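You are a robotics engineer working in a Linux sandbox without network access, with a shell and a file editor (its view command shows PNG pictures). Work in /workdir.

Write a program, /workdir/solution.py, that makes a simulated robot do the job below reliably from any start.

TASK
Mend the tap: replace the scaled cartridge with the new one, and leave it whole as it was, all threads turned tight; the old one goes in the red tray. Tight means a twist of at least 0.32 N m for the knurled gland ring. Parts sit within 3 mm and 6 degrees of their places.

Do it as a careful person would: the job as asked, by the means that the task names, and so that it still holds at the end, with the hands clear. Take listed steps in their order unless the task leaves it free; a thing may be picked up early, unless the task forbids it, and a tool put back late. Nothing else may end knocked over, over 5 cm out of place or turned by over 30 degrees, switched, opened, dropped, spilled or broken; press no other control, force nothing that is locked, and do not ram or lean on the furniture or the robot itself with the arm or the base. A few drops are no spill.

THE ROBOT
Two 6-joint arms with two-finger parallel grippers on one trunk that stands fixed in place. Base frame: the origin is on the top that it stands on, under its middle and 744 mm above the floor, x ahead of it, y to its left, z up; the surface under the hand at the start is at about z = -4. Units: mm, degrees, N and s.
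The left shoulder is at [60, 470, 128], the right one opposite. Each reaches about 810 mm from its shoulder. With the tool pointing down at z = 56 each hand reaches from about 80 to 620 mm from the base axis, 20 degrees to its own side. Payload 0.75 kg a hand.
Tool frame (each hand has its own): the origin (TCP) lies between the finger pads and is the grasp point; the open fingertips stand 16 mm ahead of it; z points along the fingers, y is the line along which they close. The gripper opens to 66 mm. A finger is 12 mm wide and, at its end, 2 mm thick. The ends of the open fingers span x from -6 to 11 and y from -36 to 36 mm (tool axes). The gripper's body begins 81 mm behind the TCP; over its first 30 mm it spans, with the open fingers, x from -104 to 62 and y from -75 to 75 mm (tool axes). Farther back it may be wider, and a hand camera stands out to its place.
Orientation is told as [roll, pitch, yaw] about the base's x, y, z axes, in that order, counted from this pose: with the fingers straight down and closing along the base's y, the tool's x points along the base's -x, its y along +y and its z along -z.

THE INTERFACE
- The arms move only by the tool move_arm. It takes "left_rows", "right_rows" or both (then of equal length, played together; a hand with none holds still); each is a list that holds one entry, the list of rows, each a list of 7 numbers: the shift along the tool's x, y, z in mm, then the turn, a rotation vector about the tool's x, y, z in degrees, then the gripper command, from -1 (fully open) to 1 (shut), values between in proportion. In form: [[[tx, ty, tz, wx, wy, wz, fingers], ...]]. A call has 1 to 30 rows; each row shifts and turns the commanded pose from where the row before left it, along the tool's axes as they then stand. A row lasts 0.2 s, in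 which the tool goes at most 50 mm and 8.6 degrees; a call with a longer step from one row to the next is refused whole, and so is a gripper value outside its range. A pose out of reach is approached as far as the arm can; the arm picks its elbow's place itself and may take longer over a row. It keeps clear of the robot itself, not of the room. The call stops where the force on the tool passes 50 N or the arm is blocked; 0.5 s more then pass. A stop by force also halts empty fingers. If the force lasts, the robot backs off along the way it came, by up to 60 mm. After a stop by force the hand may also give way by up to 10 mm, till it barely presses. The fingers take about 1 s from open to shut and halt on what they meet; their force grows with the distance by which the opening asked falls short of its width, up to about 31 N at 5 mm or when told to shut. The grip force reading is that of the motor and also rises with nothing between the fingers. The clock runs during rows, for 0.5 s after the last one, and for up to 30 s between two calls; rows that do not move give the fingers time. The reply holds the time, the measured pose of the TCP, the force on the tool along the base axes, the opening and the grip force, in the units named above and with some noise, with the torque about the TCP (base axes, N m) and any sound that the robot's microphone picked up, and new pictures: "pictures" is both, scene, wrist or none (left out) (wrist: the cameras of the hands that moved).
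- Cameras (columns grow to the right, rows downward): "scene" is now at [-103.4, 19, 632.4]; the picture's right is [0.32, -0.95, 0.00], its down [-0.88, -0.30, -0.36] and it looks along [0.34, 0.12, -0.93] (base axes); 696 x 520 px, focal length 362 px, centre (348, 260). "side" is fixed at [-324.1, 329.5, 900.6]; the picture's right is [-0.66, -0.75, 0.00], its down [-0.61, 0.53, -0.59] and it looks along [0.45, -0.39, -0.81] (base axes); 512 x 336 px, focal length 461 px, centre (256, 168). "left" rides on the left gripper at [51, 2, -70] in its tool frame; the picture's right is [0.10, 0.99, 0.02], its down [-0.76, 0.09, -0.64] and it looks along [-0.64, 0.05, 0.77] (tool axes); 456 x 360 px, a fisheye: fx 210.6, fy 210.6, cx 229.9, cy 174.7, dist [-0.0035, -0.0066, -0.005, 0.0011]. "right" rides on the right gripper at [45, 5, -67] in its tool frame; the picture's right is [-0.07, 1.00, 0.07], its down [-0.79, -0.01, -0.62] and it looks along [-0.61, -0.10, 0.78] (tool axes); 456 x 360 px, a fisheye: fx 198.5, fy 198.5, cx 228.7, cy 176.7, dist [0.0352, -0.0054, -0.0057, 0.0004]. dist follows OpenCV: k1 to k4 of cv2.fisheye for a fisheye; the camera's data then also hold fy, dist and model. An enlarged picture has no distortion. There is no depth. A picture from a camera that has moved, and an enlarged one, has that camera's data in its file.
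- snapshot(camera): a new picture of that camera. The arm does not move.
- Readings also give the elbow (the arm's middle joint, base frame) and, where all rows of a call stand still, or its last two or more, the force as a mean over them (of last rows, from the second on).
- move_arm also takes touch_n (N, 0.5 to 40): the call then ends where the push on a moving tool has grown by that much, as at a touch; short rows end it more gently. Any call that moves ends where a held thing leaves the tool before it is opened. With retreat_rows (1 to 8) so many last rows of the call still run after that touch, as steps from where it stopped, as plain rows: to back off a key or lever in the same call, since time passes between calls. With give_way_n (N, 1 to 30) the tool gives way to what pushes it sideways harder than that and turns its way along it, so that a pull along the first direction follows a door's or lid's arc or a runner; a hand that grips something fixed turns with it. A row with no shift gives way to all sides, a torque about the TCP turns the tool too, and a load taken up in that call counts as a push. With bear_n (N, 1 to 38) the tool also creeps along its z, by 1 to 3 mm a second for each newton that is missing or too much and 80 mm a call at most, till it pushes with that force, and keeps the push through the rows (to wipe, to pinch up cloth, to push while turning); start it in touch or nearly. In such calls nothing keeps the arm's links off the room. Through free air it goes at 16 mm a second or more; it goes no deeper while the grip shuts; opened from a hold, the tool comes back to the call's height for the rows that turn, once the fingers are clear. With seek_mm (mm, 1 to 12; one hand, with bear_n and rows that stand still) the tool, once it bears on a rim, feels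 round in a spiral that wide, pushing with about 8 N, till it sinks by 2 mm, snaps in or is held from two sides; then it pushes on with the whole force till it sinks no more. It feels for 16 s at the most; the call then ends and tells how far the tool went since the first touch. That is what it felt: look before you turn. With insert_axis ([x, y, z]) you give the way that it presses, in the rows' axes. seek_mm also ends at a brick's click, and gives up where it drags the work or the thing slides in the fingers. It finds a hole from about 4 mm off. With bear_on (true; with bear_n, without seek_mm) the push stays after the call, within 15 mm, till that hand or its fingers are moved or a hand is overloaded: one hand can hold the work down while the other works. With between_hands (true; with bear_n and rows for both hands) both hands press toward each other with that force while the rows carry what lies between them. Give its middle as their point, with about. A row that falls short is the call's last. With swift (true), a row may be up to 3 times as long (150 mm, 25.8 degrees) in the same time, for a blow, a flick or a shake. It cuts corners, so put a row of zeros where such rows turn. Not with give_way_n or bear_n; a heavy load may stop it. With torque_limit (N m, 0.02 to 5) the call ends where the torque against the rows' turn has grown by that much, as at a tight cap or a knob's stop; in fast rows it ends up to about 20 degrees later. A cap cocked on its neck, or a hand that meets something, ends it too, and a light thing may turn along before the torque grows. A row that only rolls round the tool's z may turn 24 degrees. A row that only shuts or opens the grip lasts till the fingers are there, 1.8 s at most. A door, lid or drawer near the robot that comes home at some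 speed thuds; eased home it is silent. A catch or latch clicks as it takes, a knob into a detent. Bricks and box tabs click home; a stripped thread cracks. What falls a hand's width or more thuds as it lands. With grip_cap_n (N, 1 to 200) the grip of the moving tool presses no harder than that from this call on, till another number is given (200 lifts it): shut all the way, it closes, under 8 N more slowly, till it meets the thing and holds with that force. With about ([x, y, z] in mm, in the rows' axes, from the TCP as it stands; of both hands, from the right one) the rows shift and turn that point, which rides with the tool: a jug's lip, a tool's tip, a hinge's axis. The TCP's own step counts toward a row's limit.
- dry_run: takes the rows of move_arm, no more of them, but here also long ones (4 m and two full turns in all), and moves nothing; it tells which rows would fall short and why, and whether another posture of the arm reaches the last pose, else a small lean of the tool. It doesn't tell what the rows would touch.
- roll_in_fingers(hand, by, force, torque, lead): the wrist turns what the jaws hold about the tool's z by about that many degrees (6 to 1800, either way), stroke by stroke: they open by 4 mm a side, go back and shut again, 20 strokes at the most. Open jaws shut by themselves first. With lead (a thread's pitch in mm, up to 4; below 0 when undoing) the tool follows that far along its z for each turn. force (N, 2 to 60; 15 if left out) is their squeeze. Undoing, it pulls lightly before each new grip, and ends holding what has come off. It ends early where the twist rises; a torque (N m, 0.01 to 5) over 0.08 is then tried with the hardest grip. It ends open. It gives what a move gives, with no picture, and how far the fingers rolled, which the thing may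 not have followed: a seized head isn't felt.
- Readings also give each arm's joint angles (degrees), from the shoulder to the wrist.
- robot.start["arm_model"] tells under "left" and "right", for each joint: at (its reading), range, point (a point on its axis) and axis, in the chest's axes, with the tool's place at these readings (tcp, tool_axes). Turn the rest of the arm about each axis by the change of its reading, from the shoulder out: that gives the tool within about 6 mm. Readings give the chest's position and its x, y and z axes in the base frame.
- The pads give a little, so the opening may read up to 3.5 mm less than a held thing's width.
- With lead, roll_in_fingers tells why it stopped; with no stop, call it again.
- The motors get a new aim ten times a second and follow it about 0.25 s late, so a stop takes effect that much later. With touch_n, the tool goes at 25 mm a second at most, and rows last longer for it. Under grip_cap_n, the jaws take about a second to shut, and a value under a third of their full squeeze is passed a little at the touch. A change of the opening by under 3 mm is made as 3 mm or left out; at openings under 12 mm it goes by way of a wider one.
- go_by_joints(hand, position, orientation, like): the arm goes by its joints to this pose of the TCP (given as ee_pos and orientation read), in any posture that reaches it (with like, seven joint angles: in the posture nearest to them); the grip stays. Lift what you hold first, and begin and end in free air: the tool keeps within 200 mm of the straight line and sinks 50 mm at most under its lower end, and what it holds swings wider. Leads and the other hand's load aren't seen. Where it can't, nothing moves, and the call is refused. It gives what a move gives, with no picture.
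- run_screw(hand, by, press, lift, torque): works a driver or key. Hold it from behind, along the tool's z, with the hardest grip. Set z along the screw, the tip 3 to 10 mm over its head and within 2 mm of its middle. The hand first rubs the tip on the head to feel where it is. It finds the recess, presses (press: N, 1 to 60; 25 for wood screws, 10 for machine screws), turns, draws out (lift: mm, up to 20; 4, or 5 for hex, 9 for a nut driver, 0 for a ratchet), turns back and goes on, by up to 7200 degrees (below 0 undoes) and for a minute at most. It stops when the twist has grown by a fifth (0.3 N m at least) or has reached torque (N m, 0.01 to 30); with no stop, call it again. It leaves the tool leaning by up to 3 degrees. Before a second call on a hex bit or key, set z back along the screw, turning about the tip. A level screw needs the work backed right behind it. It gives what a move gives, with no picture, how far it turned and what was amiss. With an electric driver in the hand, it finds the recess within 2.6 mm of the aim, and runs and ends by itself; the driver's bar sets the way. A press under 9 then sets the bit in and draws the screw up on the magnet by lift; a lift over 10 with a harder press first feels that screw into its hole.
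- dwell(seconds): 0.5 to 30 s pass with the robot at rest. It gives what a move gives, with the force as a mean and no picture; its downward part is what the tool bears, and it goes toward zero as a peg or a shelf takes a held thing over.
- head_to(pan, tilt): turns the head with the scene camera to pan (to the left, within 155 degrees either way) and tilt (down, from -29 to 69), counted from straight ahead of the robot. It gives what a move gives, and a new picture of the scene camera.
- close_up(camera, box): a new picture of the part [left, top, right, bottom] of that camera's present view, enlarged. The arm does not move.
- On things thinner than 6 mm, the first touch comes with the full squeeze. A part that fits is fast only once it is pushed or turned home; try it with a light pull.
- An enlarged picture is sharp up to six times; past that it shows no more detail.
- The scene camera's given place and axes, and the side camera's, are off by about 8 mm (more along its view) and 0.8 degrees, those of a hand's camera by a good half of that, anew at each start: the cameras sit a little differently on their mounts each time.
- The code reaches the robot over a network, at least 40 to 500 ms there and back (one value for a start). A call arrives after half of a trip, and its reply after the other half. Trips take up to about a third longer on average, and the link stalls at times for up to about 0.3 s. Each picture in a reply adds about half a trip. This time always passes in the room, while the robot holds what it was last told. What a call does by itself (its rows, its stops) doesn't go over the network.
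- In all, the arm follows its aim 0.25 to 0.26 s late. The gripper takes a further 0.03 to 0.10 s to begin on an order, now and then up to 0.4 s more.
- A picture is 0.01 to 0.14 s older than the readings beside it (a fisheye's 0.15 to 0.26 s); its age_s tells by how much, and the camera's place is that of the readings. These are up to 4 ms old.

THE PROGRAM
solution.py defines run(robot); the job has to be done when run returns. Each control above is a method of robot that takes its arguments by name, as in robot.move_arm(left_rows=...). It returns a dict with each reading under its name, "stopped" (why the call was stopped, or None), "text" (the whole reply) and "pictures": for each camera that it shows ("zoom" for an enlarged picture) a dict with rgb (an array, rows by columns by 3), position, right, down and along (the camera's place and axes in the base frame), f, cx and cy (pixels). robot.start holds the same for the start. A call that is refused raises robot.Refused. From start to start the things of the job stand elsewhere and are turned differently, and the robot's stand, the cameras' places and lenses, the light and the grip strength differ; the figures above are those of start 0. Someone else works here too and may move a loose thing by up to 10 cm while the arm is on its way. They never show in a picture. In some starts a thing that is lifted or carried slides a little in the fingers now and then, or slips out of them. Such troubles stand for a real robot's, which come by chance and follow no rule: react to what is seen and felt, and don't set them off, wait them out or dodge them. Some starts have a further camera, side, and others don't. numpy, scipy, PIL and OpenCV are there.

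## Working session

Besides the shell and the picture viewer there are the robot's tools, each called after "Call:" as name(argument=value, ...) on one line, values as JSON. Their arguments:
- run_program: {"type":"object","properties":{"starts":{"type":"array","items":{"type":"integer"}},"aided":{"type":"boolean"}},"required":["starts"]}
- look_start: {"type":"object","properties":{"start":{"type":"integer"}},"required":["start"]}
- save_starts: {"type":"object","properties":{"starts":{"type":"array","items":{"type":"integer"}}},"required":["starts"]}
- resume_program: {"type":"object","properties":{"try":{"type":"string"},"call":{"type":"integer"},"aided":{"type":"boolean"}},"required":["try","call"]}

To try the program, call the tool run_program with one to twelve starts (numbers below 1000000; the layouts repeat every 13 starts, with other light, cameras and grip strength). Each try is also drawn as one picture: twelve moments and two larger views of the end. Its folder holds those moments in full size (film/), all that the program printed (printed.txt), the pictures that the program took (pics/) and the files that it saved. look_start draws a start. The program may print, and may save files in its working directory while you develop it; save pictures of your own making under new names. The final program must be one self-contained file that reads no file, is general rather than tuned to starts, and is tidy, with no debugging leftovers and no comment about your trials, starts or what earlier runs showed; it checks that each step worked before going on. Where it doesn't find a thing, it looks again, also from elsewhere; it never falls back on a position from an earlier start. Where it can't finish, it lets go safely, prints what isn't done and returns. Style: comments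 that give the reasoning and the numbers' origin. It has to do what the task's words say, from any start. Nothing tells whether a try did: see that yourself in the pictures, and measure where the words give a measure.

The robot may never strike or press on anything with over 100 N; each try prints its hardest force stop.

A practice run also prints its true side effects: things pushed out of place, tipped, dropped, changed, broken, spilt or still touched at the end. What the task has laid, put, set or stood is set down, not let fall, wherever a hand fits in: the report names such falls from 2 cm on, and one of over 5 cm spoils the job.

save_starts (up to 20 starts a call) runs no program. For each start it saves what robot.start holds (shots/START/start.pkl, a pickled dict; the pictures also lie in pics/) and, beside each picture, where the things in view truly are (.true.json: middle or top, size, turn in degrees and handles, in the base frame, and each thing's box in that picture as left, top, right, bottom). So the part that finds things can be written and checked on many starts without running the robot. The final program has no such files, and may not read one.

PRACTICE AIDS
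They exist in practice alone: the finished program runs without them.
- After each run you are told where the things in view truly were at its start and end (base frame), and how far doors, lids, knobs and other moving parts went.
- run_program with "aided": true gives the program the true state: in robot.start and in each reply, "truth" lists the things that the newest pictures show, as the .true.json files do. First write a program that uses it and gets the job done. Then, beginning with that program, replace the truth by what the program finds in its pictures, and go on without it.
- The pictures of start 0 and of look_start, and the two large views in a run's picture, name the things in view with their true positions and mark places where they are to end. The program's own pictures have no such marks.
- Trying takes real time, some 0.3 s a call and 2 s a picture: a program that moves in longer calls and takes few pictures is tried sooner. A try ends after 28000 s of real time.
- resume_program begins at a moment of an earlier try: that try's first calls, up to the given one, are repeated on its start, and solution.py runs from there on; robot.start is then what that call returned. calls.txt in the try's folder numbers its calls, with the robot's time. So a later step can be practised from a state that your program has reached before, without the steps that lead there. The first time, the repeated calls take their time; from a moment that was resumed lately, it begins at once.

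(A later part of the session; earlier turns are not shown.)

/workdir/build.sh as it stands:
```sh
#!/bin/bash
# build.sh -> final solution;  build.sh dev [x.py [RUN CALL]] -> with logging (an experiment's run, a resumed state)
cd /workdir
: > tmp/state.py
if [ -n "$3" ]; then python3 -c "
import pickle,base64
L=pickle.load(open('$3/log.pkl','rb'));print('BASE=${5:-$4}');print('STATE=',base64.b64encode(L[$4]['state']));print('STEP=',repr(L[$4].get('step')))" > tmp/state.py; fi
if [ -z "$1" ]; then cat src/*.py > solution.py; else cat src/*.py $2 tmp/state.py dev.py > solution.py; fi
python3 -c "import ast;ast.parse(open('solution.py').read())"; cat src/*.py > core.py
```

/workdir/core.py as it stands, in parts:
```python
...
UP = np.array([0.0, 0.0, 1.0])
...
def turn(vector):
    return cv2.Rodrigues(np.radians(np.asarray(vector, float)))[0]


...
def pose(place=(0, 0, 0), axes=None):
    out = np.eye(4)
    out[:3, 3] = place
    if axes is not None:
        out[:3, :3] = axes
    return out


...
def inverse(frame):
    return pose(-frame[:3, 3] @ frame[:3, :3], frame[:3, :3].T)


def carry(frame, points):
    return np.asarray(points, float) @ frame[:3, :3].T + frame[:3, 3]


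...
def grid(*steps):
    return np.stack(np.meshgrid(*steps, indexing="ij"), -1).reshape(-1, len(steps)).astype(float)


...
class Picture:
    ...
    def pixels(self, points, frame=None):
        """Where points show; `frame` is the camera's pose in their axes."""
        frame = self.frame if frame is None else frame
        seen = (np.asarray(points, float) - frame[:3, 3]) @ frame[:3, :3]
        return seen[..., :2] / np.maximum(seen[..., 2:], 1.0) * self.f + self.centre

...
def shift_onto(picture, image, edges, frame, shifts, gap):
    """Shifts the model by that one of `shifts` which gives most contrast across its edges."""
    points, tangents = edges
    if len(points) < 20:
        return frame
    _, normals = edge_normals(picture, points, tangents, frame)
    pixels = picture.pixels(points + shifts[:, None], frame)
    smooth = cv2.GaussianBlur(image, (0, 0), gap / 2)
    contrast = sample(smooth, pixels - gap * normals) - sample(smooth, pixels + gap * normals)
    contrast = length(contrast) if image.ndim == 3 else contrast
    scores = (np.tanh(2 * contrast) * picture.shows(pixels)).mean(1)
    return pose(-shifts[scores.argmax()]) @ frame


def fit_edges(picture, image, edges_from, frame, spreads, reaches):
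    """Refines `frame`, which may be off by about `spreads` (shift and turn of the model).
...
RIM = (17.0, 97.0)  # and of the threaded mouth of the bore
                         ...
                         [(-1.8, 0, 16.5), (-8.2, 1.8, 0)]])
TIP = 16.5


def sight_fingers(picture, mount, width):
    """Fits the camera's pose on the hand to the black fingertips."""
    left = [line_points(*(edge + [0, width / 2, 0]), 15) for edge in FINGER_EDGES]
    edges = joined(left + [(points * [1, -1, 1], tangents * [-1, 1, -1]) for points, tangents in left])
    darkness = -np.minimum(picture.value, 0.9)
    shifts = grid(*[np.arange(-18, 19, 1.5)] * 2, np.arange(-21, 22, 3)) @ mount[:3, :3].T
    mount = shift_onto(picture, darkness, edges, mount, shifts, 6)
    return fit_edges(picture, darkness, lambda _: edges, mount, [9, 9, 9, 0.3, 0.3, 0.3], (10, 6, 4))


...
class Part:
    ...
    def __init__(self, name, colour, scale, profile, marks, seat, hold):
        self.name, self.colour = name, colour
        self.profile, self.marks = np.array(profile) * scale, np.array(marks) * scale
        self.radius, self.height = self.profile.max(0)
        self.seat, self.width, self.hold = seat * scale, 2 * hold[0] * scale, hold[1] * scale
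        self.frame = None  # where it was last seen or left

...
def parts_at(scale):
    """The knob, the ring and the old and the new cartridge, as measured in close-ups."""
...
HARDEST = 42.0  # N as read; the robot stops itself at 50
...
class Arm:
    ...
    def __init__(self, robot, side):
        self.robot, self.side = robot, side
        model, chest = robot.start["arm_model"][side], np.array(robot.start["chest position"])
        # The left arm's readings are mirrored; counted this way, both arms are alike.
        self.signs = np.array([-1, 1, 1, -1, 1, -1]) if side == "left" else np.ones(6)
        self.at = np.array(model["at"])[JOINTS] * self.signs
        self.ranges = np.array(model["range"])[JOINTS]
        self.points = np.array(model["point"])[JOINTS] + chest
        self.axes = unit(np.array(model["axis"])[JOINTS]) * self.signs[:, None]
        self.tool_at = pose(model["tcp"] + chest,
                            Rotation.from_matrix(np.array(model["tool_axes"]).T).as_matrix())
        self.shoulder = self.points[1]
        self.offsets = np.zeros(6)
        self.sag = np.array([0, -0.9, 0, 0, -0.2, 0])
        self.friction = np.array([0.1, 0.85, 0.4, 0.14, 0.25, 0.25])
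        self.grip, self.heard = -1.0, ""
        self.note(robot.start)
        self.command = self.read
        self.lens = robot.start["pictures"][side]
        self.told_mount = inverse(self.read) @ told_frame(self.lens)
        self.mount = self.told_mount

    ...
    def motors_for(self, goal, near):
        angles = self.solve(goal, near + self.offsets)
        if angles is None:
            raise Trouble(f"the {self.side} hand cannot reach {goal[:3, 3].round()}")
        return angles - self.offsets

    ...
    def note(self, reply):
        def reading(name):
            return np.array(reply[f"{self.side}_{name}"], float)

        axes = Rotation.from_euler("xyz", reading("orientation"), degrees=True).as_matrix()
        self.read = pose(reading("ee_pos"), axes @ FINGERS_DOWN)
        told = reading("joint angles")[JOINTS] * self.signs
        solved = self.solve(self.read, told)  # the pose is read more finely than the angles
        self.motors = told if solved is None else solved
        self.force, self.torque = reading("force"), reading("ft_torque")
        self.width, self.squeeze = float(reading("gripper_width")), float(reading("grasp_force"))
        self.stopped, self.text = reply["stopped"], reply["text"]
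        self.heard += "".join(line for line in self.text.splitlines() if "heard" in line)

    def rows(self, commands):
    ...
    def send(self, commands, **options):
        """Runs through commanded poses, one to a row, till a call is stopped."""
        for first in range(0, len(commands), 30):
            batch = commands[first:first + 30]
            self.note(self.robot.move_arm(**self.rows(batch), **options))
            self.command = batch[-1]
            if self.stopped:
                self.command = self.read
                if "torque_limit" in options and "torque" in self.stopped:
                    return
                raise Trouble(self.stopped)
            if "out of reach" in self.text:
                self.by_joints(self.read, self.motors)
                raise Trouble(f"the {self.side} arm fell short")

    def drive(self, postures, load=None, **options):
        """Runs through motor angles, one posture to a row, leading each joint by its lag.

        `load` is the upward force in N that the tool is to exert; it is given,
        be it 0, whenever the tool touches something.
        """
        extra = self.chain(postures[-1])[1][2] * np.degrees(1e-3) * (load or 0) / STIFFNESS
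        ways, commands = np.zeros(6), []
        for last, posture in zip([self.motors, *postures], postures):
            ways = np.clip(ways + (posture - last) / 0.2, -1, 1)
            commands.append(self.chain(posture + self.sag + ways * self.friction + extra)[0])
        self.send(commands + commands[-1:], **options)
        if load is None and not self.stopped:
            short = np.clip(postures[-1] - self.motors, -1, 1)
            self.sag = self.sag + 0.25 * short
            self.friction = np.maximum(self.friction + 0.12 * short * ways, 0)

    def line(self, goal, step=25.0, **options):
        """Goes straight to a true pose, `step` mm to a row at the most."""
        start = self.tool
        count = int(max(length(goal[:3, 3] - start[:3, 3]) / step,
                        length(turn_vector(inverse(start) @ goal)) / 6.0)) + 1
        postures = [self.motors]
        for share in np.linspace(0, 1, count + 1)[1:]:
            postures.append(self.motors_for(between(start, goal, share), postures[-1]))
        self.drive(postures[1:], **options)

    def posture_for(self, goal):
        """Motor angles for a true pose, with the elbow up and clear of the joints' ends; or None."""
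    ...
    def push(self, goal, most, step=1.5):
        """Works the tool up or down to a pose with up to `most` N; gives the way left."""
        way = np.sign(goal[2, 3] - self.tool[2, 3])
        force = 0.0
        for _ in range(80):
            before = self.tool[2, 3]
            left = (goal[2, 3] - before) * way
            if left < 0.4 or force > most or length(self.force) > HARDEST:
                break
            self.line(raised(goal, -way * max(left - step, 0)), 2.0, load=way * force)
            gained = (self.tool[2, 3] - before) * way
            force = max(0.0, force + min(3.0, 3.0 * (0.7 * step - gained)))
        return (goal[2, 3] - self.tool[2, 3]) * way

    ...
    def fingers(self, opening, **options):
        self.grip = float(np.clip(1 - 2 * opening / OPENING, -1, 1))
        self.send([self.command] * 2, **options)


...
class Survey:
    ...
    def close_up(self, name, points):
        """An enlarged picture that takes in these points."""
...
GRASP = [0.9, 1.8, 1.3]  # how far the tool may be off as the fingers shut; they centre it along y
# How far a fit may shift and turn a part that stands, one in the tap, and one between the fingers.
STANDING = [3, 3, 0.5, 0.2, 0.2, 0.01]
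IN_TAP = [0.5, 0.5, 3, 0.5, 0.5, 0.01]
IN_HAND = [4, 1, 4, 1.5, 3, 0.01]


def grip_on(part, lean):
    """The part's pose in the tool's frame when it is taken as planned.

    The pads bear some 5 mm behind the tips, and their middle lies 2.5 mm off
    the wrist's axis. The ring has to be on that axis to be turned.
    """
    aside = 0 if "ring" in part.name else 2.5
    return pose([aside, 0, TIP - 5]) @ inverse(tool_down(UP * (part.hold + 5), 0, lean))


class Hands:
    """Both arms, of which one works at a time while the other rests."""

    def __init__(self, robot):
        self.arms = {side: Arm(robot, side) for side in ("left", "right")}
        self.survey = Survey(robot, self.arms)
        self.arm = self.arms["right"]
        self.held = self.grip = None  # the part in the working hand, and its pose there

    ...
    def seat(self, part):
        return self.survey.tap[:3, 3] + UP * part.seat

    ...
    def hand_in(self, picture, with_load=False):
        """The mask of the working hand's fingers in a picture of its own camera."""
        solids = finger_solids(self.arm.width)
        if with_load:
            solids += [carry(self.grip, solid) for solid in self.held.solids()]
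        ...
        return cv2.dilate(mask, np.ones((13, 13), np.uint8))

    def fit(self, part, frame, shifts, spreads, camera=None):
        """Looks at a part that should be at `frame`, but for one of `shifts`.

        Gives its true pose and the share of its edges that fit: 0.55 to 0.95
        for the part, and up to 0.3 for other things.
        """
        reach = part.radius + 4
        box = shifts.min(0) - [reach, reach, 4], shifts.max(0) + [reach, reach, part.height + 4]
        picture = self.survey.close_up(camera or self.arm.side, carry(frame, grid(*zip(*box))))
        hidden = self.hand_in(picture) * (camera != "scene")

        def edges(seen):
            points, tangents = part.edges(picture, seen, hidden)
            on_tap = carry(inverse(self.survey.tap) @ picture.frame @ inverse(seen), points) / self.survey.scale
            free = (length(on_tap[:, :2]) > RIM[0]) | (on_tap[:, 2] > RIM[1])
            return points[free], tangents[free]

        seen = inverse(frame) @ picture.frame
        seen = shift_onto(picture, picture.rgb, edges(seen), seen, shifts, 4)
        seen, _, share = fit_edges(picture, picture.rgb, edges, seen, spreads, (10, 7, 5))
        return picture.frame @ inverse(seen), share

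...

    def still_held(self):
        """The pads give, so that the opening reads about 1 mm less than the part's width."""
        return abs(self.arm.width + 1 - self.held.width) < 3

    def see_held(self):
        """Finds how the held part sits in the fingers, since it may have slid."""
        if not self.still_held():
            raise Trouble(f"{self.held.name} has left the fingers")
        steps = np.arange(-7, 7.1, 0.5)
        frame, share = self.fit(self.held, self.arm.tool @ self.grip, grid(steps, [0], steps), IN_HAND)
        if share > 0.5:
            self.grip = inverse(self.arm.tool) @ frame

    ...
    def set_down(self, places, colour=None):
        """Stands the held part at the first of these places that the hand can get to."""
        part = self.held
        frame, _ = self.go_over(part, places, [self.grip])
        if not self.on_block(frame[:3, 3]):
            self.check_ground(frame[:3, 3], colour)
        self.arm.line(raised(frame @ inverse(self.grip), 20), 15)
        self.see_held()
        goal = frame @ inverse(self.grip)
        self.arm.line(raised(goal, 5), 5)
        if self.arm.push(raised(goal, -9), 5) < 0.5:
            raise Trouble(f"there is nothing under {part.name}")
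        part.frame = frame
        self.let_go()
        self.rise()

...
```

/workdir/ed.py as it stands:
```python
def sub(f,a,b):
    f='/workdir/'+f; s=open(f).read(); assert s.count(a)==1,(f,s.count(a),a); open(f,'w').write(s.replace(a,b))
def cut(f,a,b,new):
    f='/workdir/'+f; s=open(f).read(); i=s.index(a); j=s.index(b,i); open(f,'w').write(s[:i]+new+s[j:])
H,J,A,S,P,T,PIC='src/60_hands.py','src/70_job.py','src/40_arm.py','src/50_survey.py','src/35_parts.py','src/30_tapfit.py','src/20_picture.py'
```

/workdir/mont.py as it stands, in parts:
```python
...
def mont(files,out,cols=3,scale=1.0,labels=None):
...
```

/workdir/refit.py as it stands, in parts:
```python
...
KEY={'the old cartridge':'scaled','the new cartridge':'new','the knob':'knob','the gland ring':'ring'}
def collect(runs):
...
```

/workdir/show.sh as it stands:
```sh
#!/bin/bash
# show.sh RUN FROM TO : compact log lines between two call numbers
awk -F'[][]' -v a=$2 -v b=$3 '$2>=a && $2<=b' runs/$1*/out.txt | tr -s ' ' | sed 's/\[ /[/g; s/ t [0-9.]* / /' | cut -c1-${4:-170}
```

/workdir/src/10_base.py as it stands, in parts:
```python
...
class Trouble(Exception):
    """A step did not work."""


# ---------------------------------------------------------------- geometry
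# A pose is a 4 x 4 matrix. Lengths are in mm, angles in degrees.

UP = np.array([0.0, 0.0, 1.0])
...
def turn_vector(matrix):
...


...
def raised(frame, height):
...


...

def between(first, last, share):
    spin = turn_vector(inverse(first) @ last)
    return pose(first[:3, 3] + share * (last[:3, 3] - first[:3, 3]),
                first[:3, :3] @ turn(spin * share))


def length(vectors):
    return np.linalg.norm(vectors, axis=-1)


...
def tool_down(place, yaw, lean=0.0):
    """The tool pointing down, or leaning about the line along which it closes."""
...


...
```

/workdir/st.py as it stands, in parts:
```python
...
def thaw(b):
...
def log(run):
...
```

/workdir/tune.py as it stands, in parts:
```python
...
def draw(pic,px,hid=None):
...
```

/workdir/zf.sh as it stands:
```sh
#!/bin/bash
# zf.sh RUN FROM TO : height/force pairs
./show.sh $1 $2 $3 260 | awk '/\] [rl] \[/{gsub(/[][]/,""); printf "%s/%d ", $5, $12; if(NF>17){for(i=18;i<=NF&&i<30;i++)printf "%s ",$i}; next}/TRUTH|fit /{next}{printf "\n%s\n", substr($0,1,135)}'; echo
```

```bash
cd /workdir && ./zf.sh 031_start109 145 215; ./zf.sh 031_start109 255 343; ./zf.sh 031_start109 455 555; grep "TRUTH\|survey" runs/031_start109/out.txt | cut -c1-260
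```

```text
180.7/-8 
[145] ===== bin_old
337./2 337./1 176.8/-4 
[152] SEE in_tap scaled share 0.45 moved [-1.38 -1.84 6.11] [1.17 0.94] centre [116. -23.2 98.8] tilt 1.5 ([121.0, -21.0, 93.0], 0)
117.9/5 113.9/5 113.3/6 114.1/-15 116.2/-17 
[158] SEE held scaled share 0.66 moved [-2.31 0.95 5.83] [1.18 -4.78] centre [115.9 -27.7 101.3] tilt 5.0 ([121.0, -22.0, 95.0], 4)
116.3/-9 116.3/-9 
[161] SEE held scaled share 0.49 moved [-0.32 1.2 1.32] [1. -0.61] centre [115.4 -27.3 102.7] tilt 5.6 ([121.0, -21.0, 95.0], 2)
116.6/-20 120.4/-17 
[164] SEE held scaled share 0.68 moved [-1.14 0.21 1.56] [0.04 -0.95] centre [115.6 -30. 107. ] tilt 5.8 ([121.0, -22.0, 98.0], 4)
120.4/-12 121.6/-12 
[167] SEE held scaled share 0.42 moved [-3.29 -0.8 6.38] [-0.79 -1.54] centre [115.5 -34.6 114.2] tilt 6.7 ([121.0, -22.0, 99.0], 3)
122.6/-22 128.2/-18 
[170] SEE held scaled share 0.46 moved [-0.08 1.29 -1.86] [1.16 0.22] centre [114.9 -30.3 113. ] tilt 5.5 ([121.0, -22.0, 104.0], 4)
128.1/-5 128.2/-8 128.4/-3 128.6/-19 130.5/-16 130.5/-23 133.2/-23 134.1/-23 134.8/-24 135.2/-18 135.4/-23 138.1/-20 139.3/-16 158.4/-4 174.4/-9 
[186] SEE held scaled share 0.34 moved [-3.46 1.16 -0.94] [0.82 0.57] centre [110. -24. 159.3] tilt 8.2 ([117.0, -15.0, 148.0], 7)
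177.2/-6 79.9/5 
[190] SEE held scaled share 0.46 moved [-4.99 2.82 1.06] [2.59 -0.16] centre [156.1 45. 68.4] tilt 2.3 ([170.0, 40.0, 54.0], 15)
76.9/19 77.1/1 76.9/14 76.9/3 75.4/4 175.6/-9 333.8/2 331.1/2 176.7/-3 114./5 
[202] SEE standing scaled share 0.7 moved [4.39 4.5 -0.62] [0.15 -0.35] centre [156.5 39.4 49.3] tilt 0.4 ([162.0, 40.0, 51.0], 0)
113.1/4 102.7/1 
[205] SEE standing scaled share 0.75 moved [0.44 0.19 -0.65] [0.32 -0.46] centre [156.1 39.4 49.3] tilt 0.6 ([162.0, 40.0, 51.0], 0)
76.9/4 70.2/3 
[208] SEE standing scaled share 0.7 moved [-0.28 -0.5 -1.65] [-0.01 -0.42] centre [156.4 39.7 48.3] tilt 0.4 ([162.0, 40.0, 51.0], 0)
69.9/6 77.1/-6 
[211] SEE held scaled share 0.54 moved [-1.97 -0.61 9.07] [1.45 -2.38] centre [159.8 40.6 66.1] tilt 2.7 ([162.0, 40.0, 58.0], 2)
170.5/-7 182.2/3 
143.1/-9 143.9/0 145.5/-2 142.5/3 142.4/5 138.5/4 137.4/0 137.4/4 135.7/4 135.6/8 135.6/7 134.1/7 134.1/9 134.1/10 134./16 134./18 134.1/-2 
[272] SEE held new share 0.81 moved [1.73 -1.05 -1.3 ] [-1.28 -0.52] centre [116.6 -19.9 112.9] tilt 1.4 ([121.0, -20.0, 114.0], 2)
134.1/6 133.6/10 133.2/14 133.1/14 132.7/19 131.5/17 130.2/15 130.1/18 129.2/23 127.7/25 126.8/27 126.7/26 126.4/26 126.6/-3 
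[287] SEE held new share 0.71 moved [-0.34 0.19 3.05] [0.26 0.54] centre [116.7 -20.1 108.5] tilt 1.5 ([121.0, -20.0, 110.0], 2)
126.5/15 125.5/14 125.5/3 125.5/7 125.4/11 125.4/13 125.3/13 125.3/16 125.4/21 125.3/25 124.6/26 123.3/32 122.6/30 121.6/33 119.7/33 119.5/30 118./31 116.6/35 114.8/31 113.7/34 112.3/38 111.4/38 110.3/40 
[310] REFUSED move_arm row 1 steps farther than a row can; nothing moved

[310] REFUSED move_arm row 1 steps farther than a row can; nothing moved

[310] ===== insert_new
111.5/3 stopped in row 1 (right hand): the force on the tool passed 
[311] TROUBLE stopped in row 1 (right hand): the force on the tool passed its limit at 59 N (the readings are from after the stop); the
185.4/-8 
[312] ===== insert_new
185.5/-9 184.8/-7 
[317] SEE in_tap new share 0.32 moved [-0.07 -2.14 4.64] [0.54 -1.38] centre [116.1 -23.1 96.8] tilt 1.5 ([121.0, -21.0, 94.0], 3)
124.4/7 115.9/7 114.4/6 114.3/3 114.3/10 114.3/10 114.3/14 114.2/18 114.3/-1 
[327] SEE held new share 0.56 moved [-2.1 -0.41 2.82] [-0.96 -1.89] centre [116. -23.6 94.9] tilt 2.3 ([121.0, -21.0, 94.0], 3)
114.2/7 114.1/7 114.1/7 114.1/5 114./10 114.2/12 114.2/17 114.2/19 114.1/22 112.3/24 109.9/24 110./-7 
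[340] SEE held new share 0.81 moved [3.06 0.35 1.16] [0.77 0.2 ] centre [116.7 -21.1 91.9] tilt 2.1 ([121.0, -21.0, 93.0], 2)
110./-8 110./1 179.7/-9 
[343] ===== screw_ring

26.7/-9 
[456] SEE held knob share 0.85 moved [0.53 -0.03 -2. ] [-0.1 -0.24] centre [140.6 -152.8 18.2] tilt 0.4 ([143.0, -154.0, 18.0], 0)
179.3/-9 178.9/-7 
[461] SEE held knob share 0.83 moved [-0.1 0.09 0.01] [0.11 0.13] centre [117.9 -22.1 170.5] tilt 0.4 ([122.0, -22.0, 170.0], 1)
155.1/6 
[463] SEE held knob share 0.81 moved [-0.06 -0.04 0.01] [-0.09 0.09] centre [116.9 -22.3 146.7] tilt 0.3 ([121.0, -22.0, 147.0], 0)
148.6/5 146.7/5 146.2/0 145./4 144.1/2 144./7 141.4/5 141.2/3 138.8/6 138.7/2 138.3/6 134.7/3 133.6/3 132.2/4 131.4/11 131.4/6 131.3/11 
[481] SEE held knob share 0.79 moved [0.14 -0.02 -0.13] [-0.08 -0.11] centre [117. -20.2 122.7] tilt 0.4 ([121.0, -20.0, 123.0], 0)
131.4/5 131.4/1 164.2/-8 164.6/-4 155.4/4 154./4 152.3/3 150.8/13 150.8/11 150.7/14 150.8/5 150.8/6 150.7/10 150.7/16 150.7/22 150.6/25 150.6/26 150.9/0 150.8/1 150.7/5 150.7/15 150.6/25 150.6/13 150.6/17 150.5/25 149.8/25 heard: snap 149.7/36 149.8/38 149.8/43 
[510] REFUSED move_arm row 1 steps farther than a row can; nothing moved

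[510] REFUSED move_arm row 1 steps farther than a row can; nothing moved

[510] ===== push_knob
151.6/8 stopped in row 1 (right hand): the force on the tool passed 
[511] TROUBLE stopped in row 1 (right hand): the force on the tool passed its limit at 50 N (the readings are from after the stop); the
176.5/-8 
[512] ===== push_knob
176.5/-7 179.8/-7 
[517] SEE in_tap knob share 0.87 moved [0.12 0.08 0.76] [0.35 0.4 ] centre [117.6 -20.6 122. ] tilt 0.5 ([121.0, -21.0, 122.0], 0)
135.8/6 129.8/6 129./1 129.1/12 129./7 129./9 
[524] SEE held knob share 0.8 moved [0.08 0.03 -0.36] [-0.02 -0.03] centre [117.6 -20.6 121.6] tilt 0.2 ([121.0, -21.0, 122.0], 0)
129.1/-2 129./0 164.1/-8 164.6/-6 159.6/5 158.6/4 154.5/6 153.9/5 151.3/4 149.6/6 149.6/17 149.6/16 149.5/14 149.6/13 149.6/16 149.6/18 149.5/19 149.6/25 149.6/21 149.5/32 149.6/4 149.6/11 149.6/16 149.5/18 149.5/17 149.6/23 149.5/27 149.5/32 149.6/30 149.5/33 149.6/46 
[555] REFUSED move_arm row 1 steps farther than a row can; nothing moved

[555] REFUSED move_arm row 1 steps farther than a row can; nothing moved

[555] ===== withdraw

[555] REFUSED move_arm row 1 steps farther than a row can; nothing moved

[555] REFUSED move_arm row 1 steps farther than a row can; nothing moved

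[555] ===== withdraw

[555] REFUSED move_arm row 1 steps farther than a row can; nothing moved

[555] REFUSED move_arm row 1 steps farther than a row can; nothing moved

[555] ===== withdraw

[555] REFUSED move_arm row 1 steps farther than a row can; nothing moved

[555] REFUSED move_arm row 1 steps farther than a row can; nothing moved

[555] survey [117.37 -20.64 -6.82] 99.62 [-1.16 7.13 11.13 -0.28 -0.05 -0.88] [-0.35 -2.49 -1.07 0.09 -0.01 0.08] [0.89 0.25 0.15 -0.45

[555] cpu 11.14

[25] TRUTH blue:[121, -21, 122] y-99 t0 knurled:[121, -21, 90] y-5 t0 new:[36, -243, 24] y-102 t0
[67] TRUTH blue:[142, -156, 5] y-141 t0 knurled:[121, -21, 90] y-5 t0 new:[36, -243, 24] y-102 t0
[145] TRUTH blue:[142, -156, 5] y-141 t0 knurled:[47, -141, 1] y5 t0 new:[36, -243, 24] y-102 t0
[229] TRUTH scaled:[175, 265, 28] y-74 t0 blue:[142, -156, 5] y-141 t0 knurled:[47, -141, 1] y5 t0 new:[36, -243, 24] y-102 t0
[310] TRUTH scaled:[175, 265, 28] y-74 t0 blue:[142, -156, 5] y-141 t0 knurled:[47, -141, 1] y5 t0 new:[121, -21, 94] y-111 t4
[311] TRUTH scaled:[175, 265, 28] y-74 t0 blue:[142, -156, 5] y-141 t0 knurled:[47, -141, 1] y5 t0 new:[121, -21, 94] y-111 t3
[343] TRUTH scaled:[175, 265, 28] y-74 t0 blue:[142, -156, 5] y-141 t0 knurled:[47, -141, 1] y5 t0 new:[121, -21, 93] y-110 t2
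[436] TRUTH scaled:[175, 265, 28] y-74 t0 blue:[142, -156, 5] y-141 t0 knurled:[121, -21, 90] y-93 t0 new:[122, -21, 93] y-111 t0
[510] TRUTH scaled:[175, 265, 28] y-74 t0 blue:[121, -21, 122] y-100 t0 knurled:[121, -21, 90] y-93 t0 new:[122, -21, 93] y-111 t0
[511] TRUTH scaled:[175, 265, 28] y-74 t0 blue:[121, -21, 122] y-101 t0 knurled:[121, -21, 90] y-93 t0 new:[122, -21, 93] y-111 t0
[555] TRUTH scaled:[175, 265, 28] y-74 t0 blue:[121, -21, 122] y-101 t0 knurled:[121, -21, 90] y-93 t0 new:[122, -21, 93] y-111 t0
[555] TRUTH scaled:[175, 265, 28] y-74 t0 blue:[121, -21, 122] y-101 t0 knurled:[121, -21, 90] y-93 t0 new:[122, -21, 93] y-111 t0
[555] TRUTH scaled:[175, 265, 28] y-74 t0 blue:[121, -21, 122] y-101 t0 knurled:[121, -21, 90] y-93 t0 new:[122, -21, 93] y-111 t0
[555] TRUTH scaled:[175, 265, 28] y-74 t0 blue:[121, -21, 122] y-101 t0 knurled:[121, -21, 90] y-93 t0 new:[122, -21, 93] y-111 t0
[555] survey [117.37 -20.64  -6.82] 99.62 [-1.16  7.13 11.13 -0.28 -0.05 -0.88] [-0.35 -2.49 -1.07  0.09 -0.01  0.08] [ 0.89  0.25  0.15 -0.45  2.51  1.66] [-0.84  0.38 -3.27  0.38 -0.21 -0.13] [ 1.88  0.69 -0.44 -3.35 -0.76  0.27]
```

```bash
cd /workdir && cat refit.py st.py q.py p2.py; ls runs | tr '\n' ' '
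```

```text
from tune import *
import sys,glob
KEY={'the old cartridge':'scaled','the new cartridge':'new','the knob':'knob','the gland ring':'ring'}
def collect(runs):
    D=[]
    for d in runs:
        L=log(d);n=int(d.split('start')[1])
        t0=[t for t in L[0]['r']['truth'] if 'foot_top_z' in t and ('tray' in t['name'] or 'new' in t['name'])][0]['foot_top_z'][0]
        tt=np.array([*truetap(n%13)[:2],t0])
        for i,e in enumerate(L):
            if 'see' in e and e['see'][3]>0.3:
                name,f0,f1,sh,sp,side=e['see'][:6];cam=e['k']['camera']
                pic=Picture(e['r']['pictures']['zoom'],e['frame'])
                hid=np.zeros(pic.value.shape,np.uint8)
                if cam!='scene': hid=cv2.dilate(pic.covered([carry(e['tools'][cam],s) for s in finger_solids(e['widths'][cam])]),np.ones((13,13),np.uint8))
                t=tr(L,i,KEY[name])
                D.append(dict(tool=e['tools'][side],tap=e['tap'],l=f'{n}:{i}',name=name,pic=pic,hid=hid,f0=f0,f1=f1,sh=sh,sp=sp,scale=e['scale'],cam=cam,true=np.array(t['centre'])+e['tap'][:3,3]-tt,tilt=t['tilt'],neartap=length(f1[:2,3]-e['tap'][:2,3])<25,kind='scene' if cam=='scene' else 'stand' if sp[2]<1 else 'held'))
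    return D
def refit(d,part):
    pic,hid=d['pic'],d['hid'];F=inverse(d['f0'])@pic.frame
    st=np.arange(-6,6.1,.5);s2=np.linspace(-12,12,31)
    F=shift_onto(pic,pic.rgb,part.edges(pic,F,hid),F,grid(st,[0],st) if d['kind']=='held' else grid(s2,s2,[0]),4)
    F,_,sh=fit_edges(pic,pic.rgb,lambda f:part.edges(pic,f,hid),F,d['sp'],(10,7,5))
    return pic.frame@inverse(F),sh,F
if __name__=='__main__':
    D=collect(sorted(glob.glob('runs/030_*')));R={}
    for d in D:
        part=[p for p in parts_at(d['scale']) if p.name==d['name']][0]
        Q,sh,F=refit(d,part);d['F']=F;d['part']=part;d['sh2']=sh
        toward=unit((d['pic'].frame[:3,3]-Q[:3,3])*[1,1,0])
        er=carry(Q,UP*part.height/2)-d['true']
        R.setdefault((KEY[d['name']],d['kind'],d['neartap']),[]).append([d['sh'],sh,er@toward,er[2],np.degrees(Q[:3,2]@toward)])
    for k,v in sorted(R.items()):
        v=np.array(v);print(*k,len(v),'min',v.min(0)[:2],'mean',v.mean(0),'sd',v.std(0)[2:])
    W=sorted(D,key=lambda d:d['sh2'])[:8]
    mont([draw(d['pic'],d['pic'].pixels(d['part'].edges(d['pic'],d['F'],d['hid'])[0],d['F'])) for d in W],'tmp/a.png',4,.75,[d['l']+' %.2f'%d['sh2'] for d in W])
import pickle,io,zlib,numpy as np,core
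from core import *
np.set_printoptions(precision=2,suppress=True,linewidth=200)
def thaw(b):
    class U(pickle.Unpickler):
        def persistent_load(s,p): return None if p=='robot' else np.zeros(p[1],np.uint8) if p[0]=='a' else getattr(core,p[1])
    return U(io.BytesIO(zlib.decompress(b))).load()
def log(run):
    import glob
    return pickle.load(open(sorted(glob.glob(f'/workdir/runs/{run}*/log.pkl'))[0] if '/' not in run else run+'/log.pkl','rb'))
from refit import *
D=[d for d in collect(sorted(glob.glob('runs/03[01]_*'))) if d['kind']=='held' and d['sp'][0]!=.5]
R={};W=[]
V=[([4,1,4,1.5,3,.01],7),([.3,.2,1,.3,1,.01],2),([.15,.15,1,.2,.5,.01],2),([.1,.1,.5,.1,.3,.01],1)]
for d in D:
    part=[p for p in parts_at(d['scale']) if p.name==d['name']][0]
    h=d['true'][2]-{'knob':12.5,'ring':8}.get(KEY[d['name']],31.25)*d['scale']-part.seat-d['tap'][2,3]
    if (d['neartap'] and h<22 and 'cart' in d['name']) or d['tool'][2,2]>-.99: continue
    pic,hid=d['pic'],d['hid'];o=[];piv=pose(UP*(part.hold+5))
    def edges(seen):
        p,t=part.edges(pic,piv@seen,hid);return p-piv[:3,3],t
    for sp,xs in V:
        F=inverse(d['tool']@grip_on(part,0)@piv)@pic.frame
        F=shift_onto(pic,pic.rgb,edges(F),F,grid(np.arange(-xs,xs+.1,.5),[-.5,0,.5],np.arange(-8,4.1,.5)),4)
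        F,_,sh=fit_edges(pic,pic.rgb,edges,F,sp,(10,7,5))
        Q=pic.frame@inverse(piv@F);toward=d['tool'][:3,0]
        er=carry(Q,UP*{'knob':12.5,'ring':8}.get(KEY[d['name']],31.25)*d['scale'])-d['true']
        o+=[sh,er@toward,er[2],np.degrees(np.arccos(Q[2,2]))-d['tilt']]
    if 'old' in d['name']: W.append((sh,draw(pic,pic.pixels(edges(F)[0],F)),d['l']))
    R.setdefault((KEY[d['name']],d['neartap']),[]).append(o)
for k,v in sorted(R.items()):
    v=np.array(v);print(*k,len(v),' | '.join('%.2f x%.1f±%.1f z%.1f±%.1f t%.1f'%(v[:,j].min(),v[:,j+1].mean(),v[:,j+1].std(),v[:,j+2].mean(),v[:,j+2].std(),abs(v[:,j+3]).max()) for j in range(0,4*len(V),4)))
W.sort(key=lambda w:w[0]);mont([w[1] for w in W[:4]],'tmp/a.png',4,.75,[w[2] for w in W])
import sys,pickle,cv2,glob
from mont import mont
ims=[];lab=[];cache={}
for a in sys.argv[3:]:
    run,idx=a.split(':')
    d=sorted(glob.glob('runs/'+run.replace('_','_start')))[0]
    L=cache.setdefault(d,None) or pickle.load(open(d+'/log.pkl','rb')); cache[d]=L
    for q in idx.split(','):
      for i in range(int(q.split('-')[0]),int(q.split('-')[-1])+1):
        if i<len(L):
            for c,p in L[i]['r']['pictures'].items():
                im=p['rgb'].copy()
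                D=L[i].get('draw',[])
                for px,sh in sorted(D,key=lambda d:d[1])[-1:] if len(D)>2 else D:
                    for x,y in px:
                        if abs(x)+abs(y)<5000: cv2.circle(im,(int(x*8),int(y*8)),8,(0,255,0) if sh>.6 else (255,0,0),-1,cv2.LINE_AA,3)
                if im.shape[1]==696: im=cv2.resize(im,(480,360),interpolation=cv2.INTER_AREA)
                ims.append(im);lab.append(f"{run.split('_')[1]}:{i} {L[i]['k'].get('camera',c)}")
mont(ims,'tmp/a.png',int(sys.argv[1]),float(sys.argv[2]),lab)
002_start8 003_start8 005_start21 005_start8 006_start1 007_start1 008_start1 009_start1 010_start1 011_start1 012_start1 013_start1 014_start1 015_start1 016_start0 016_start1 016_start10 016_start11 016_start12 016_start2 016_start3 016_start4 016_start5 016_start6 016_start7 016_start9 017_start7 018_start7 019_start7 020_start7 021_start7 022_start7 023_start7 024_start7 025_start7 026_start7 027_start7 028_start7 029_start7 030_start104 030_start105 030_start106 030_start107 030_start108 030_start109 030_start110 030_start112 030_start113 030_start114 030_start115 030_start116 031_start106 031_start109 031_start113 031_start114 
```

```bash
cd /workdir && python3 - <<'E'
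from ed import *
sub(PIC,'''    """Shifts the model by that one of `shifts` which gives most contrast across its edges."""
    points, tangents = edges
    if len(points) < 20:
        return frame
''','''    """Shifts the model by that one of `shifts` which gives most contrast across its edges.

    Gives the new `frame` and that contrast.
    """
    points, tangents = edges
    if len(points) < 20:
        return frame, 0.0
''')
sub(PIC,"    return pose(-shifts[scores.argmax()]) @ frame\n","    return pose(-shifts[scores.argmax()]) @ frame, scores.max()\n")
sub(T,"    mount = shift_onto(","    mount, _ = shift_onto(")
sub(H,"        seen = shift_onto(","        seen, _ = shift_onto(")
E
./build.sh dev; cat > q.py <<'E'
from refit import *
D=[d for d in collect(sorted(glob.glob('runs/03[01]_*'))) if d['kind']=='held' and d['sp'][0]!=.5]
R={};W=[]
V=[([.3,.2,1,.3,1,.01],2,[0],0),([.3,.2,1,.3,1,.01],2,range(-12,13,3),0),([.3,.2,1,.3,1,.01],2,range(-12,13,4),1),([.1,.1,.5,.1,.5,.01],2,range(-12,13,3),0)]
for d in D:
    part=[p for p in parts_at(d['scale']) if p.name==d['name']][0]
    h=d['true'][2]-{'knob':12.5,'ring':8}.get(KEY[d['name']],31.25)*d['scale']-part.seat-d['tap'][2,3]
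    if (d['neartap'] and h<22 and 'cart' in d['name']) or d['tool'][2,2]>-.99: continue
    pic,hid=d['pic'],d['hid'];o=[];piv=pose(UP*(part.hold+5))
    def edges(seen):
        p,t=part.edges(pic,piv@seen,hid);return p-piv[:3,3],t
    for n,(sp,xs,tilts,mode) in enumerate(V):
        C=[]
        for t in tilts:
            F=inverse(d['tool']@grip_on(part,0)@piv@pose(axes=turn([0,t,0])))@pic.frame
            C.append(shift_onto(pic,pic.rgb,edges(F),F,grid(np.arange(-xs,xs+.1,.5),[0],np.arange(-8,4.1,.5)),4))
        if mode: F,_,sh=max([fit_edges(pic,pic.rgb,edges,c[0],sp,(10,7,5)) for c in C],key=lambda c:c[2])
        else: F,_,sh=fit_edges(pic,pic.rgb,edges,max(C,key=lambda c:c[1])[0],sp,(10,7,5))
        Q=pic.frame@inverse(piv@F);toward=d['tool'][:3,0]
        er=carry(Q,UP*{'knob':12.5,'ring':8}.get(KEY[d['name']],31.25)*d['scale'])-d['true']
        o+=[sh,er@toward,er[2],np.degrees(np.arccos(Q[2,2]))-d['tilt']]
        if n==1 and 'old' in d['name']: W.append((-abs(o[-1]),draw(pic,pic.pixels(edges(F)[0],F)),d['l']+' %.2f t%d e%.0f'%(sh,d['tilt'],o[-1])))
    R.setdefault((KEY[d['name']],d['neartap']),[]).append(o)
for k,v in sorted(R.items()):
    v=np.array(v);print(*k,len(v),' | '.join('%.2f x%.1f±%.1f z%.1f±%.1f t%.1f'%(v[:,j].min(),v[:,j+1].mean(),v[:,j+1].std(),v[:,j+2].mean(),v[:,j+2].std(),abs(v[:,j+3]).max()) for j in range(0,4*len(V),4)))
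W.sort(key=lambda w:w[0]);mont([w[1] for w in W[:8]],'tmp/a.png',4,.75,[w[2] for w in W])
E
rm -f tmp/a.png; time python3 q.py
```

```text
knob False 21 0.76 x0.2±1.6 z-0.7±0.9 t0.8 | 0.76 x0.2±1.6 z-0.7±0.9 t0.8 | 0.78 x0.2±1.6 z-0.7±0.9 t0.8 | 0.75 x0.2±1.6 z-0.7±0.9 t0.8
knob True 34 0.71 x0.1±0.5 z-0.4±0.8 t0.9 | 0.71 x0.1±0.5 z-0.4±0.8 t0.9 | 0.74 x0.1±0.5 z-0.5±0.9 t1.0 | 0.54 x0.2±0.6 z-0.4±1.0 t1.8
new False 7 0.79 x-0.4±1.8 z-1.6±1.1 t1.3 | 0.79 x-0.4±1.8 z-1.6±1.1 t1.3 | 0.79 x-0.2±1.8 z-1.3±1.2 t1.9 | 0.62 x-0.6±1.8 z-2.0±1.3 t1.4
new True 15 0.46 x-0.3±0.5 z-1.8±1.0 t3.2 | 0.46 x-0.3±0.5 z-1.8±1.0 t3.2 | 0.53 x-0.3±0.5 z-1.1±1.2 t13.1 | 0.33 x-0.8±0.6 z-2.4±1.2 t3.0
ring False 20 0.58 x-0.2±1.7 z-1.1±0.9 t2.5 | 0.57 x-0.2±1.7 z-1.2±1.2 t0.9 | 0.82 x-0.2±1.7 z-1.1±0.9 t0.9 | 0.61 x-0.3±1.7 z-1.3±1.3 t1.8
ring True 56 0.51 x-0.1±0.4 z-1.4±0.7 t5.0 | 0.36 x-0.1±0.4 z-1.3±0.9 t9.9 | 0.65 x-0.1±0.3 z-1.4±0.8 t1.4 | 0.31 x-0.2±0.6 z-1.4±1.0 t12.0
scaled False 12 0.46 x0.5±1.1 z-0.2±1.2 t3.2 | 0.50 x0.6±1.1 z0.0±1.1 t8.7 | 0.69 x0.4±1.1 z-0.5±1.1 t2.4 | 0.31 x0.3±1.2 z-0.5±1.2 t9.5
scaled True 9 0.38 x0.8±1.0 z-1.2±1.0 t5.6 | 0.38 x1.1±0.7 z-0.5±1.0 t5.6 | 0.55 x0.8±0.6 z-0.5±0.9 t2.7 | 0.25 x0.8±0.5 z-0.7±1.4 t4.3
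real	0m55.773s
user	0m51.390s
sys	0m1.962s
```

View /workdir/tmp/a.png

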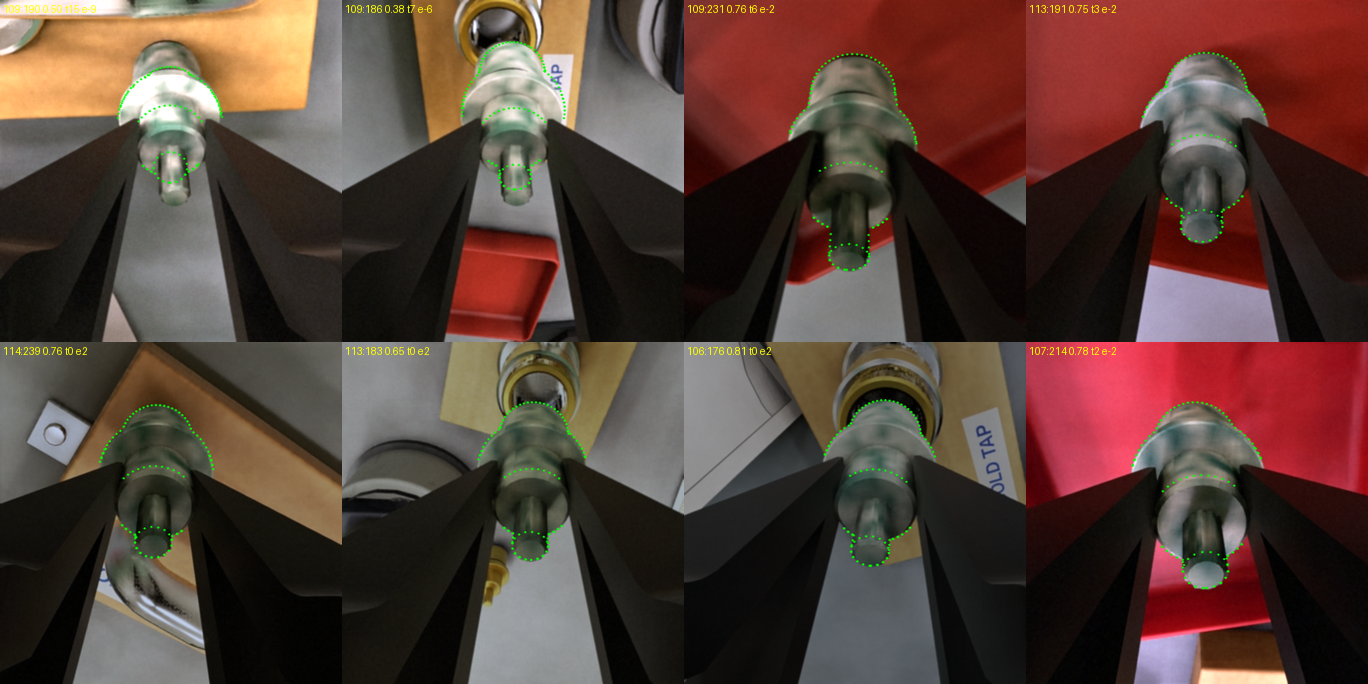

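```bash
cd /workdir && for r in runs/03*; do echo -n "${r#runs/}: "; grep "=====\|heard" $r/out.txt | sed 's/.*===== \(....\).*/|\1/; s/.*heard: //' | cut -c1-30 | tr '\n' ' '; echo; done
```

```text
030_start104: |look |pull pop |undo |loos |bin_ |inse 
030_start105: |look |pull pop |undo |loos |bin_ 
030_start106: |look |pull pop |undo 
030_start107: |look |pull pop |undo |loos |bin_ |inse |scre |push 
030_start108: |look |pull pop |undo |loos |bin_ |inse |scre |push snap 
030_start109: |look |pull pop |undo |loos |bin_ |inse |scre |push 
030_start110: |look |pull pop |undo |loos |bin_ 
030_start112: |look |pull pop |undo |loos 
030_start113: |look |pull pop |undo |loos |bin_ |inse 
030_start114: |look |pull pop |undo |loos 
030_start115: |look 
030_start116: |look |pull pop |undo |loos |bin_ |inse |scre |push 
031_start106: |look |pull pop |undo |bin_ |bin_ 
031_start109: |look |pull pop |undo |bin_ |inse |inse |inse |scre |push snap |push |push |with |with |with 
031_start113: |look |pull pop |undo |bin_ |inse |inse |inse |with 
031_start114: |look |pull pop |undo |bin_ |inse |scre |push snap |chec |with 
```

```bash
cd /workdir && cp -r src src_031 && python3 - <<'E'
from ed import *
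sub('src/10_base.py','''    """A step did not work."""
''','''    """A step did not work."""


class Overload(Trouble):
    """The robot has stopped a move at its force limit."""
''')
sub(A,'''        self.heard += "".join(line for line in self.text.splitlines() if "heard" in line)
''','''        self.last_sound = "".join(line for line in self.text.splitlines() if "heard" in line) or self.last_sound
''')
sub(A,'self.grip, self.heard = -1.0, ""','self.grip, self.last_sound = -1.0, ""')
sub(A,'''                raise Trouble(self.stopped)
''','''                raise (Overload if "passed its limit" in self.stopped else Trouble)(self.stopped)
''')
sub(A,'''        self.send(commands + commands[-1:], **options)
''','''        # Under a heavy load the last command lies more than one row away.
        self.send(steps_to(self.command, commands[0], 45, 8)[:-1] + commands + commands[-1:], **options)
''')
cut(A,'''        start = self.tool
        count = int(max(length(goal''','''        self.drive(postures[1:], **options)''','''        postures = [self.motors]
        for tool in steps_to(self.tool, goal, step, 6):
            postures.append(self.motors_for(tool, postures[-1]))
''')
cut('src/10_base.py','def between(','def length(','''def steps_to(first, last, shift, angle):
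    """Poses on the straight way from one to another, at most that shift and angle apart."""
    way, spin = last[:3, 3] - first[:3, 3], turn_vector(inverse(first) @ last)
    count = int(max(length(way) / shift, length(spin) / angle)) + 1
    return [pose(first[:3, 3] + share * way, first[:3, :3] @ turn(share * spin))
            for share in np.linspace(0, 1, count + 1)[1:]]


''')
cut(A,'''        force = 0.0
        for _ in range(80):''','''        return (goal[2, 3] - self.tool[2, 3]) * way''','''        force, sound = 0.0, self.last_sound
        with contextlib.suppress(Overload):
            for _ in range(80):
                before = self.tool[2, 3]
                left = (goal[2, 3] - before) * way
                if left < 0.4 or force > most or length(self.force) > HARDEST or self.last_sound != sound:
                    break
                self.line(raised(goal, -way * max(left - step, 0)), 2.0, load=way * force)
                gained = (self.tool[2, 3] - before) * way
                force = max(0.0, force + min(3.0, 3.0 * (0.7 * step - gained)))
''')
sub(A,'''"""Works the tool up or down to a pose with up to `most` N; gives the way left."""''','''"""Works the tool up or down to a pose with up to `most` N, or till a sound; gives the way left."""''')

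# hands
cut(H,'# How far a fit may shift','\n\ndef grip_on','''# How far a fit may shift and turn a part that stands, one in the tap, and one between the fingers.
STANDING = [3, 3, 0.5, 0.2, 0.2, 0.01]
IN_TAP = [0.1, 0.1, 1, 0.1, 0.1, 0.01]
IN_HAND = [0.3, 0.2, 1, 0.3, 1, 0.01]
''')
cut(H,'    def fit(self','    def still_held','''    def fit(self, part, frames, shifts, spreads, camera=None):
        """Looks at a part that should be at one of `frames`, likeliest first, but for one of `shifts`.

        Gives its true pose and the share of its edges that fit: 0.5 to 0.95
        for the part, and up to 0.3 for other things.
        """
        reach = part.radius + 4
        box = grid(*zip(shifts.min(0) - [reach, reach, 4], shifts.max(0) + [reach, reach, part.height + 4]))
        picture = self.survey.close_up(camera or self.arm.side, np.vstack([carry(frame, box) for frame in frames]))
        hidden = self.hand_in(picture) * (camera != "scene")

        def edges(seen):
            points, tangents = part.edges(picture, part.pivot @ seen, hidden)
            points = points - part.pivot[:3, 3]
            on_tap = carry(inverse(self.survey.tap) @ picture.frame @ inverse(seen), points) / self.survey.scale
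            free = (length(on_tap[:, :2]) > RIM[0]) | (on_tap[:, 2] > RIM[1] + 6)  # the thread's edges mislead
            return points[free], tangents[free]

        best = frames[0], -1.0
        for frame in frames:
            seen = inverse(frame @ part.pivot) @ picture.frame
            seen = shift_onto(picture, picture.rgb, edges(seen), seen, shifts, 4)
            seen, _, share = fit_edges(picture, picture.rgb, edges, seen, spreads, (10, 7, 5))
            if share > best[1] + 0.07:
                best = picture.frame @ inverse(part.pivot @ seen), share
            if share > 0.75:
                break
        return best

    def see_standing(self, part, slack, camera=None):
        steps = np.linspace(-slack, slack, 31)
        frame, share = self.fit(part, [part.frame], grid(steps, steps, [0]), STANDING, camera)
        if share < 0.45:
            raise Trouble(f"{part.name} is not where it was")
        part.frame = pose([*(frame @ part.pivot)[:2, 3], part.frame[2, 3]], part.frame[:3, :3])

    def see_in_tap(self, part):
        """How far a part is over its seat, or None if it is not made out there."""
        steps = np.arange(-1, 1.1, 0.5)
        frame, share = self.fit(part, [pose(self.seat(part))], grid(steps, steps, np.arange(-1, 24)), IN_TAP)
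        return max(frame[2, 3] - self.seat(part)[2], 0) if share > 0.45 else None

''')
cut(H,'        steps = np.arange(-7, 7.1, 0.5)','        if share > 0.5:\n            self.grip','''        part = self.held
        frames = [self.arm.tool @ self.grip @ part.pivot @ pose(axes=turn([0, tilt, 0])) @ inverse(part.pivot)
                  for tilt in sorted(range(-16, 17, 4), key=abs)]
        frame, share = self.fit(part, frames, grid(np.arange(-3, 3.1, 0.5), [0], np.arange(-8, 5, 0.5)), IN_HAND)
''')
sub(PIC,'''across its edges.

    Gives the new `frame` and that contrast.
    """''','''across its edges."""''')
sub(PIC,"return frame, 0.0\n    _, normals","return frame\n    _, normals")
sub(PIC," @ frame, scores.max()\n"," @ frame\n")
sub(T,"    mount, _ = shift_onto(","    mount = shift_onto(")
sub(P,'''        self.frame = None  # where''','''        self.pivot = pose(UP * (self.hold + PAD))  # about which it can tilt between the pads
        self.frame = None  # where''')
sub(T,"TIP = 16.5\n","TIP, PAD = 16.5, 5.0  # how far the tips are ahead of the TCP, and of where the pads bear\n")
cut(H,'''    The pads bear some 5 mm''','''class Hands''','''    The pads' middle lies 2.5 mm off the wrist's axis. The ring has to be on
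    that axis to be turned.
    """
    aside = 0 if "ring" in part.name else 2.5
    return pose([aside, 0, TIP - PAD]) @ inverse(tool_down(part.pivot[:3, 3], 0, lean))


''')
E
cat > q.py <<'E'
from st import *
L=log('031_start114'); J=thaw([e for e in L if 'state' in e][-1]['state'])
for side,arm in J.arms.items():
    s=np.sign(arm.shoulder[1]); print(arm.shoulder, arm.ranges.T)
    for pos in ([110,130,280],[110,130,240],[110,180,280],[110,230,300],[110,250,330]):
        print(pos,[ (lean, arm.posture_for(tool_down(np.array(pos)*[1,s,1],-s*82,lean)) is not None) for lean in (-30,-20,-10,0,10,20)])
    T=tool_down([110,s*180,280],-s*82,0); C=T@arm.mount; print(C[:3,3],C[:3,2], C[:3,3]+C[:3,2]*(-C[2,3]/C[2,2]))
E
./build.sh dev; python3 q.py
```

```text
[ 60. 470. 128.] [[-175. -104.    2. -175. -105. -175.]
 [ 175.   70.  178.  175.  126.  175.]]
[110, 130, 280] [(-30, True), (-20, True), (-10, True), (0, True), (10, True), (20, True)]
[110, 130, 240] [(-30, True), (-20, True), (-10, True), (0, True), (10, True), (20, True)]
[110, 180, 280] [(-30, False), (-20, True), (-10, True), (0, True), (10, True), (20, True)]
[110, 230, 300] [(-30, False), (-20, False), (-10, False), (0, True), (10, True), (20, True)]
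[110, 250, 330] [(-30, False), (-20, False), (-10, False), (0, True), (10, True), (20, False)]
[ 98.8  227.83 351.62] [ 0.08 -0.5  -0.86] [131.15  23.9    0.  ]
[  60. -470.  128.] [[-175. -104.    2. -175. -105. -175.]
 [ 175.   70.  178.  175.  126.  175.]]
[110, 130, 280] [(-30, True), (-20, True), (-10, True), (0, True), (10, True), (20, True)]
[110, 130, 240] [(-30, True), (-20, True), (-10, True), (0, True), (10, True), (20, True)]
[110, 180, 280] [(-30, True), (-20, True), (-10, True), (0, True), (10, True), (20, True)]
[110, 230, 300] [(-30, True), (-20, True), (-10, True), (0, True), (10, True), (20, True)]
[110, 250, 330] [(-30, True), (-20, True), (-10, True), (0, True), (10, True), (20, False)]
[ 105.98 -223.67  348.49] [ 0.17  0.58 -0.8 ] [178.68  31.25   0.  ]
```

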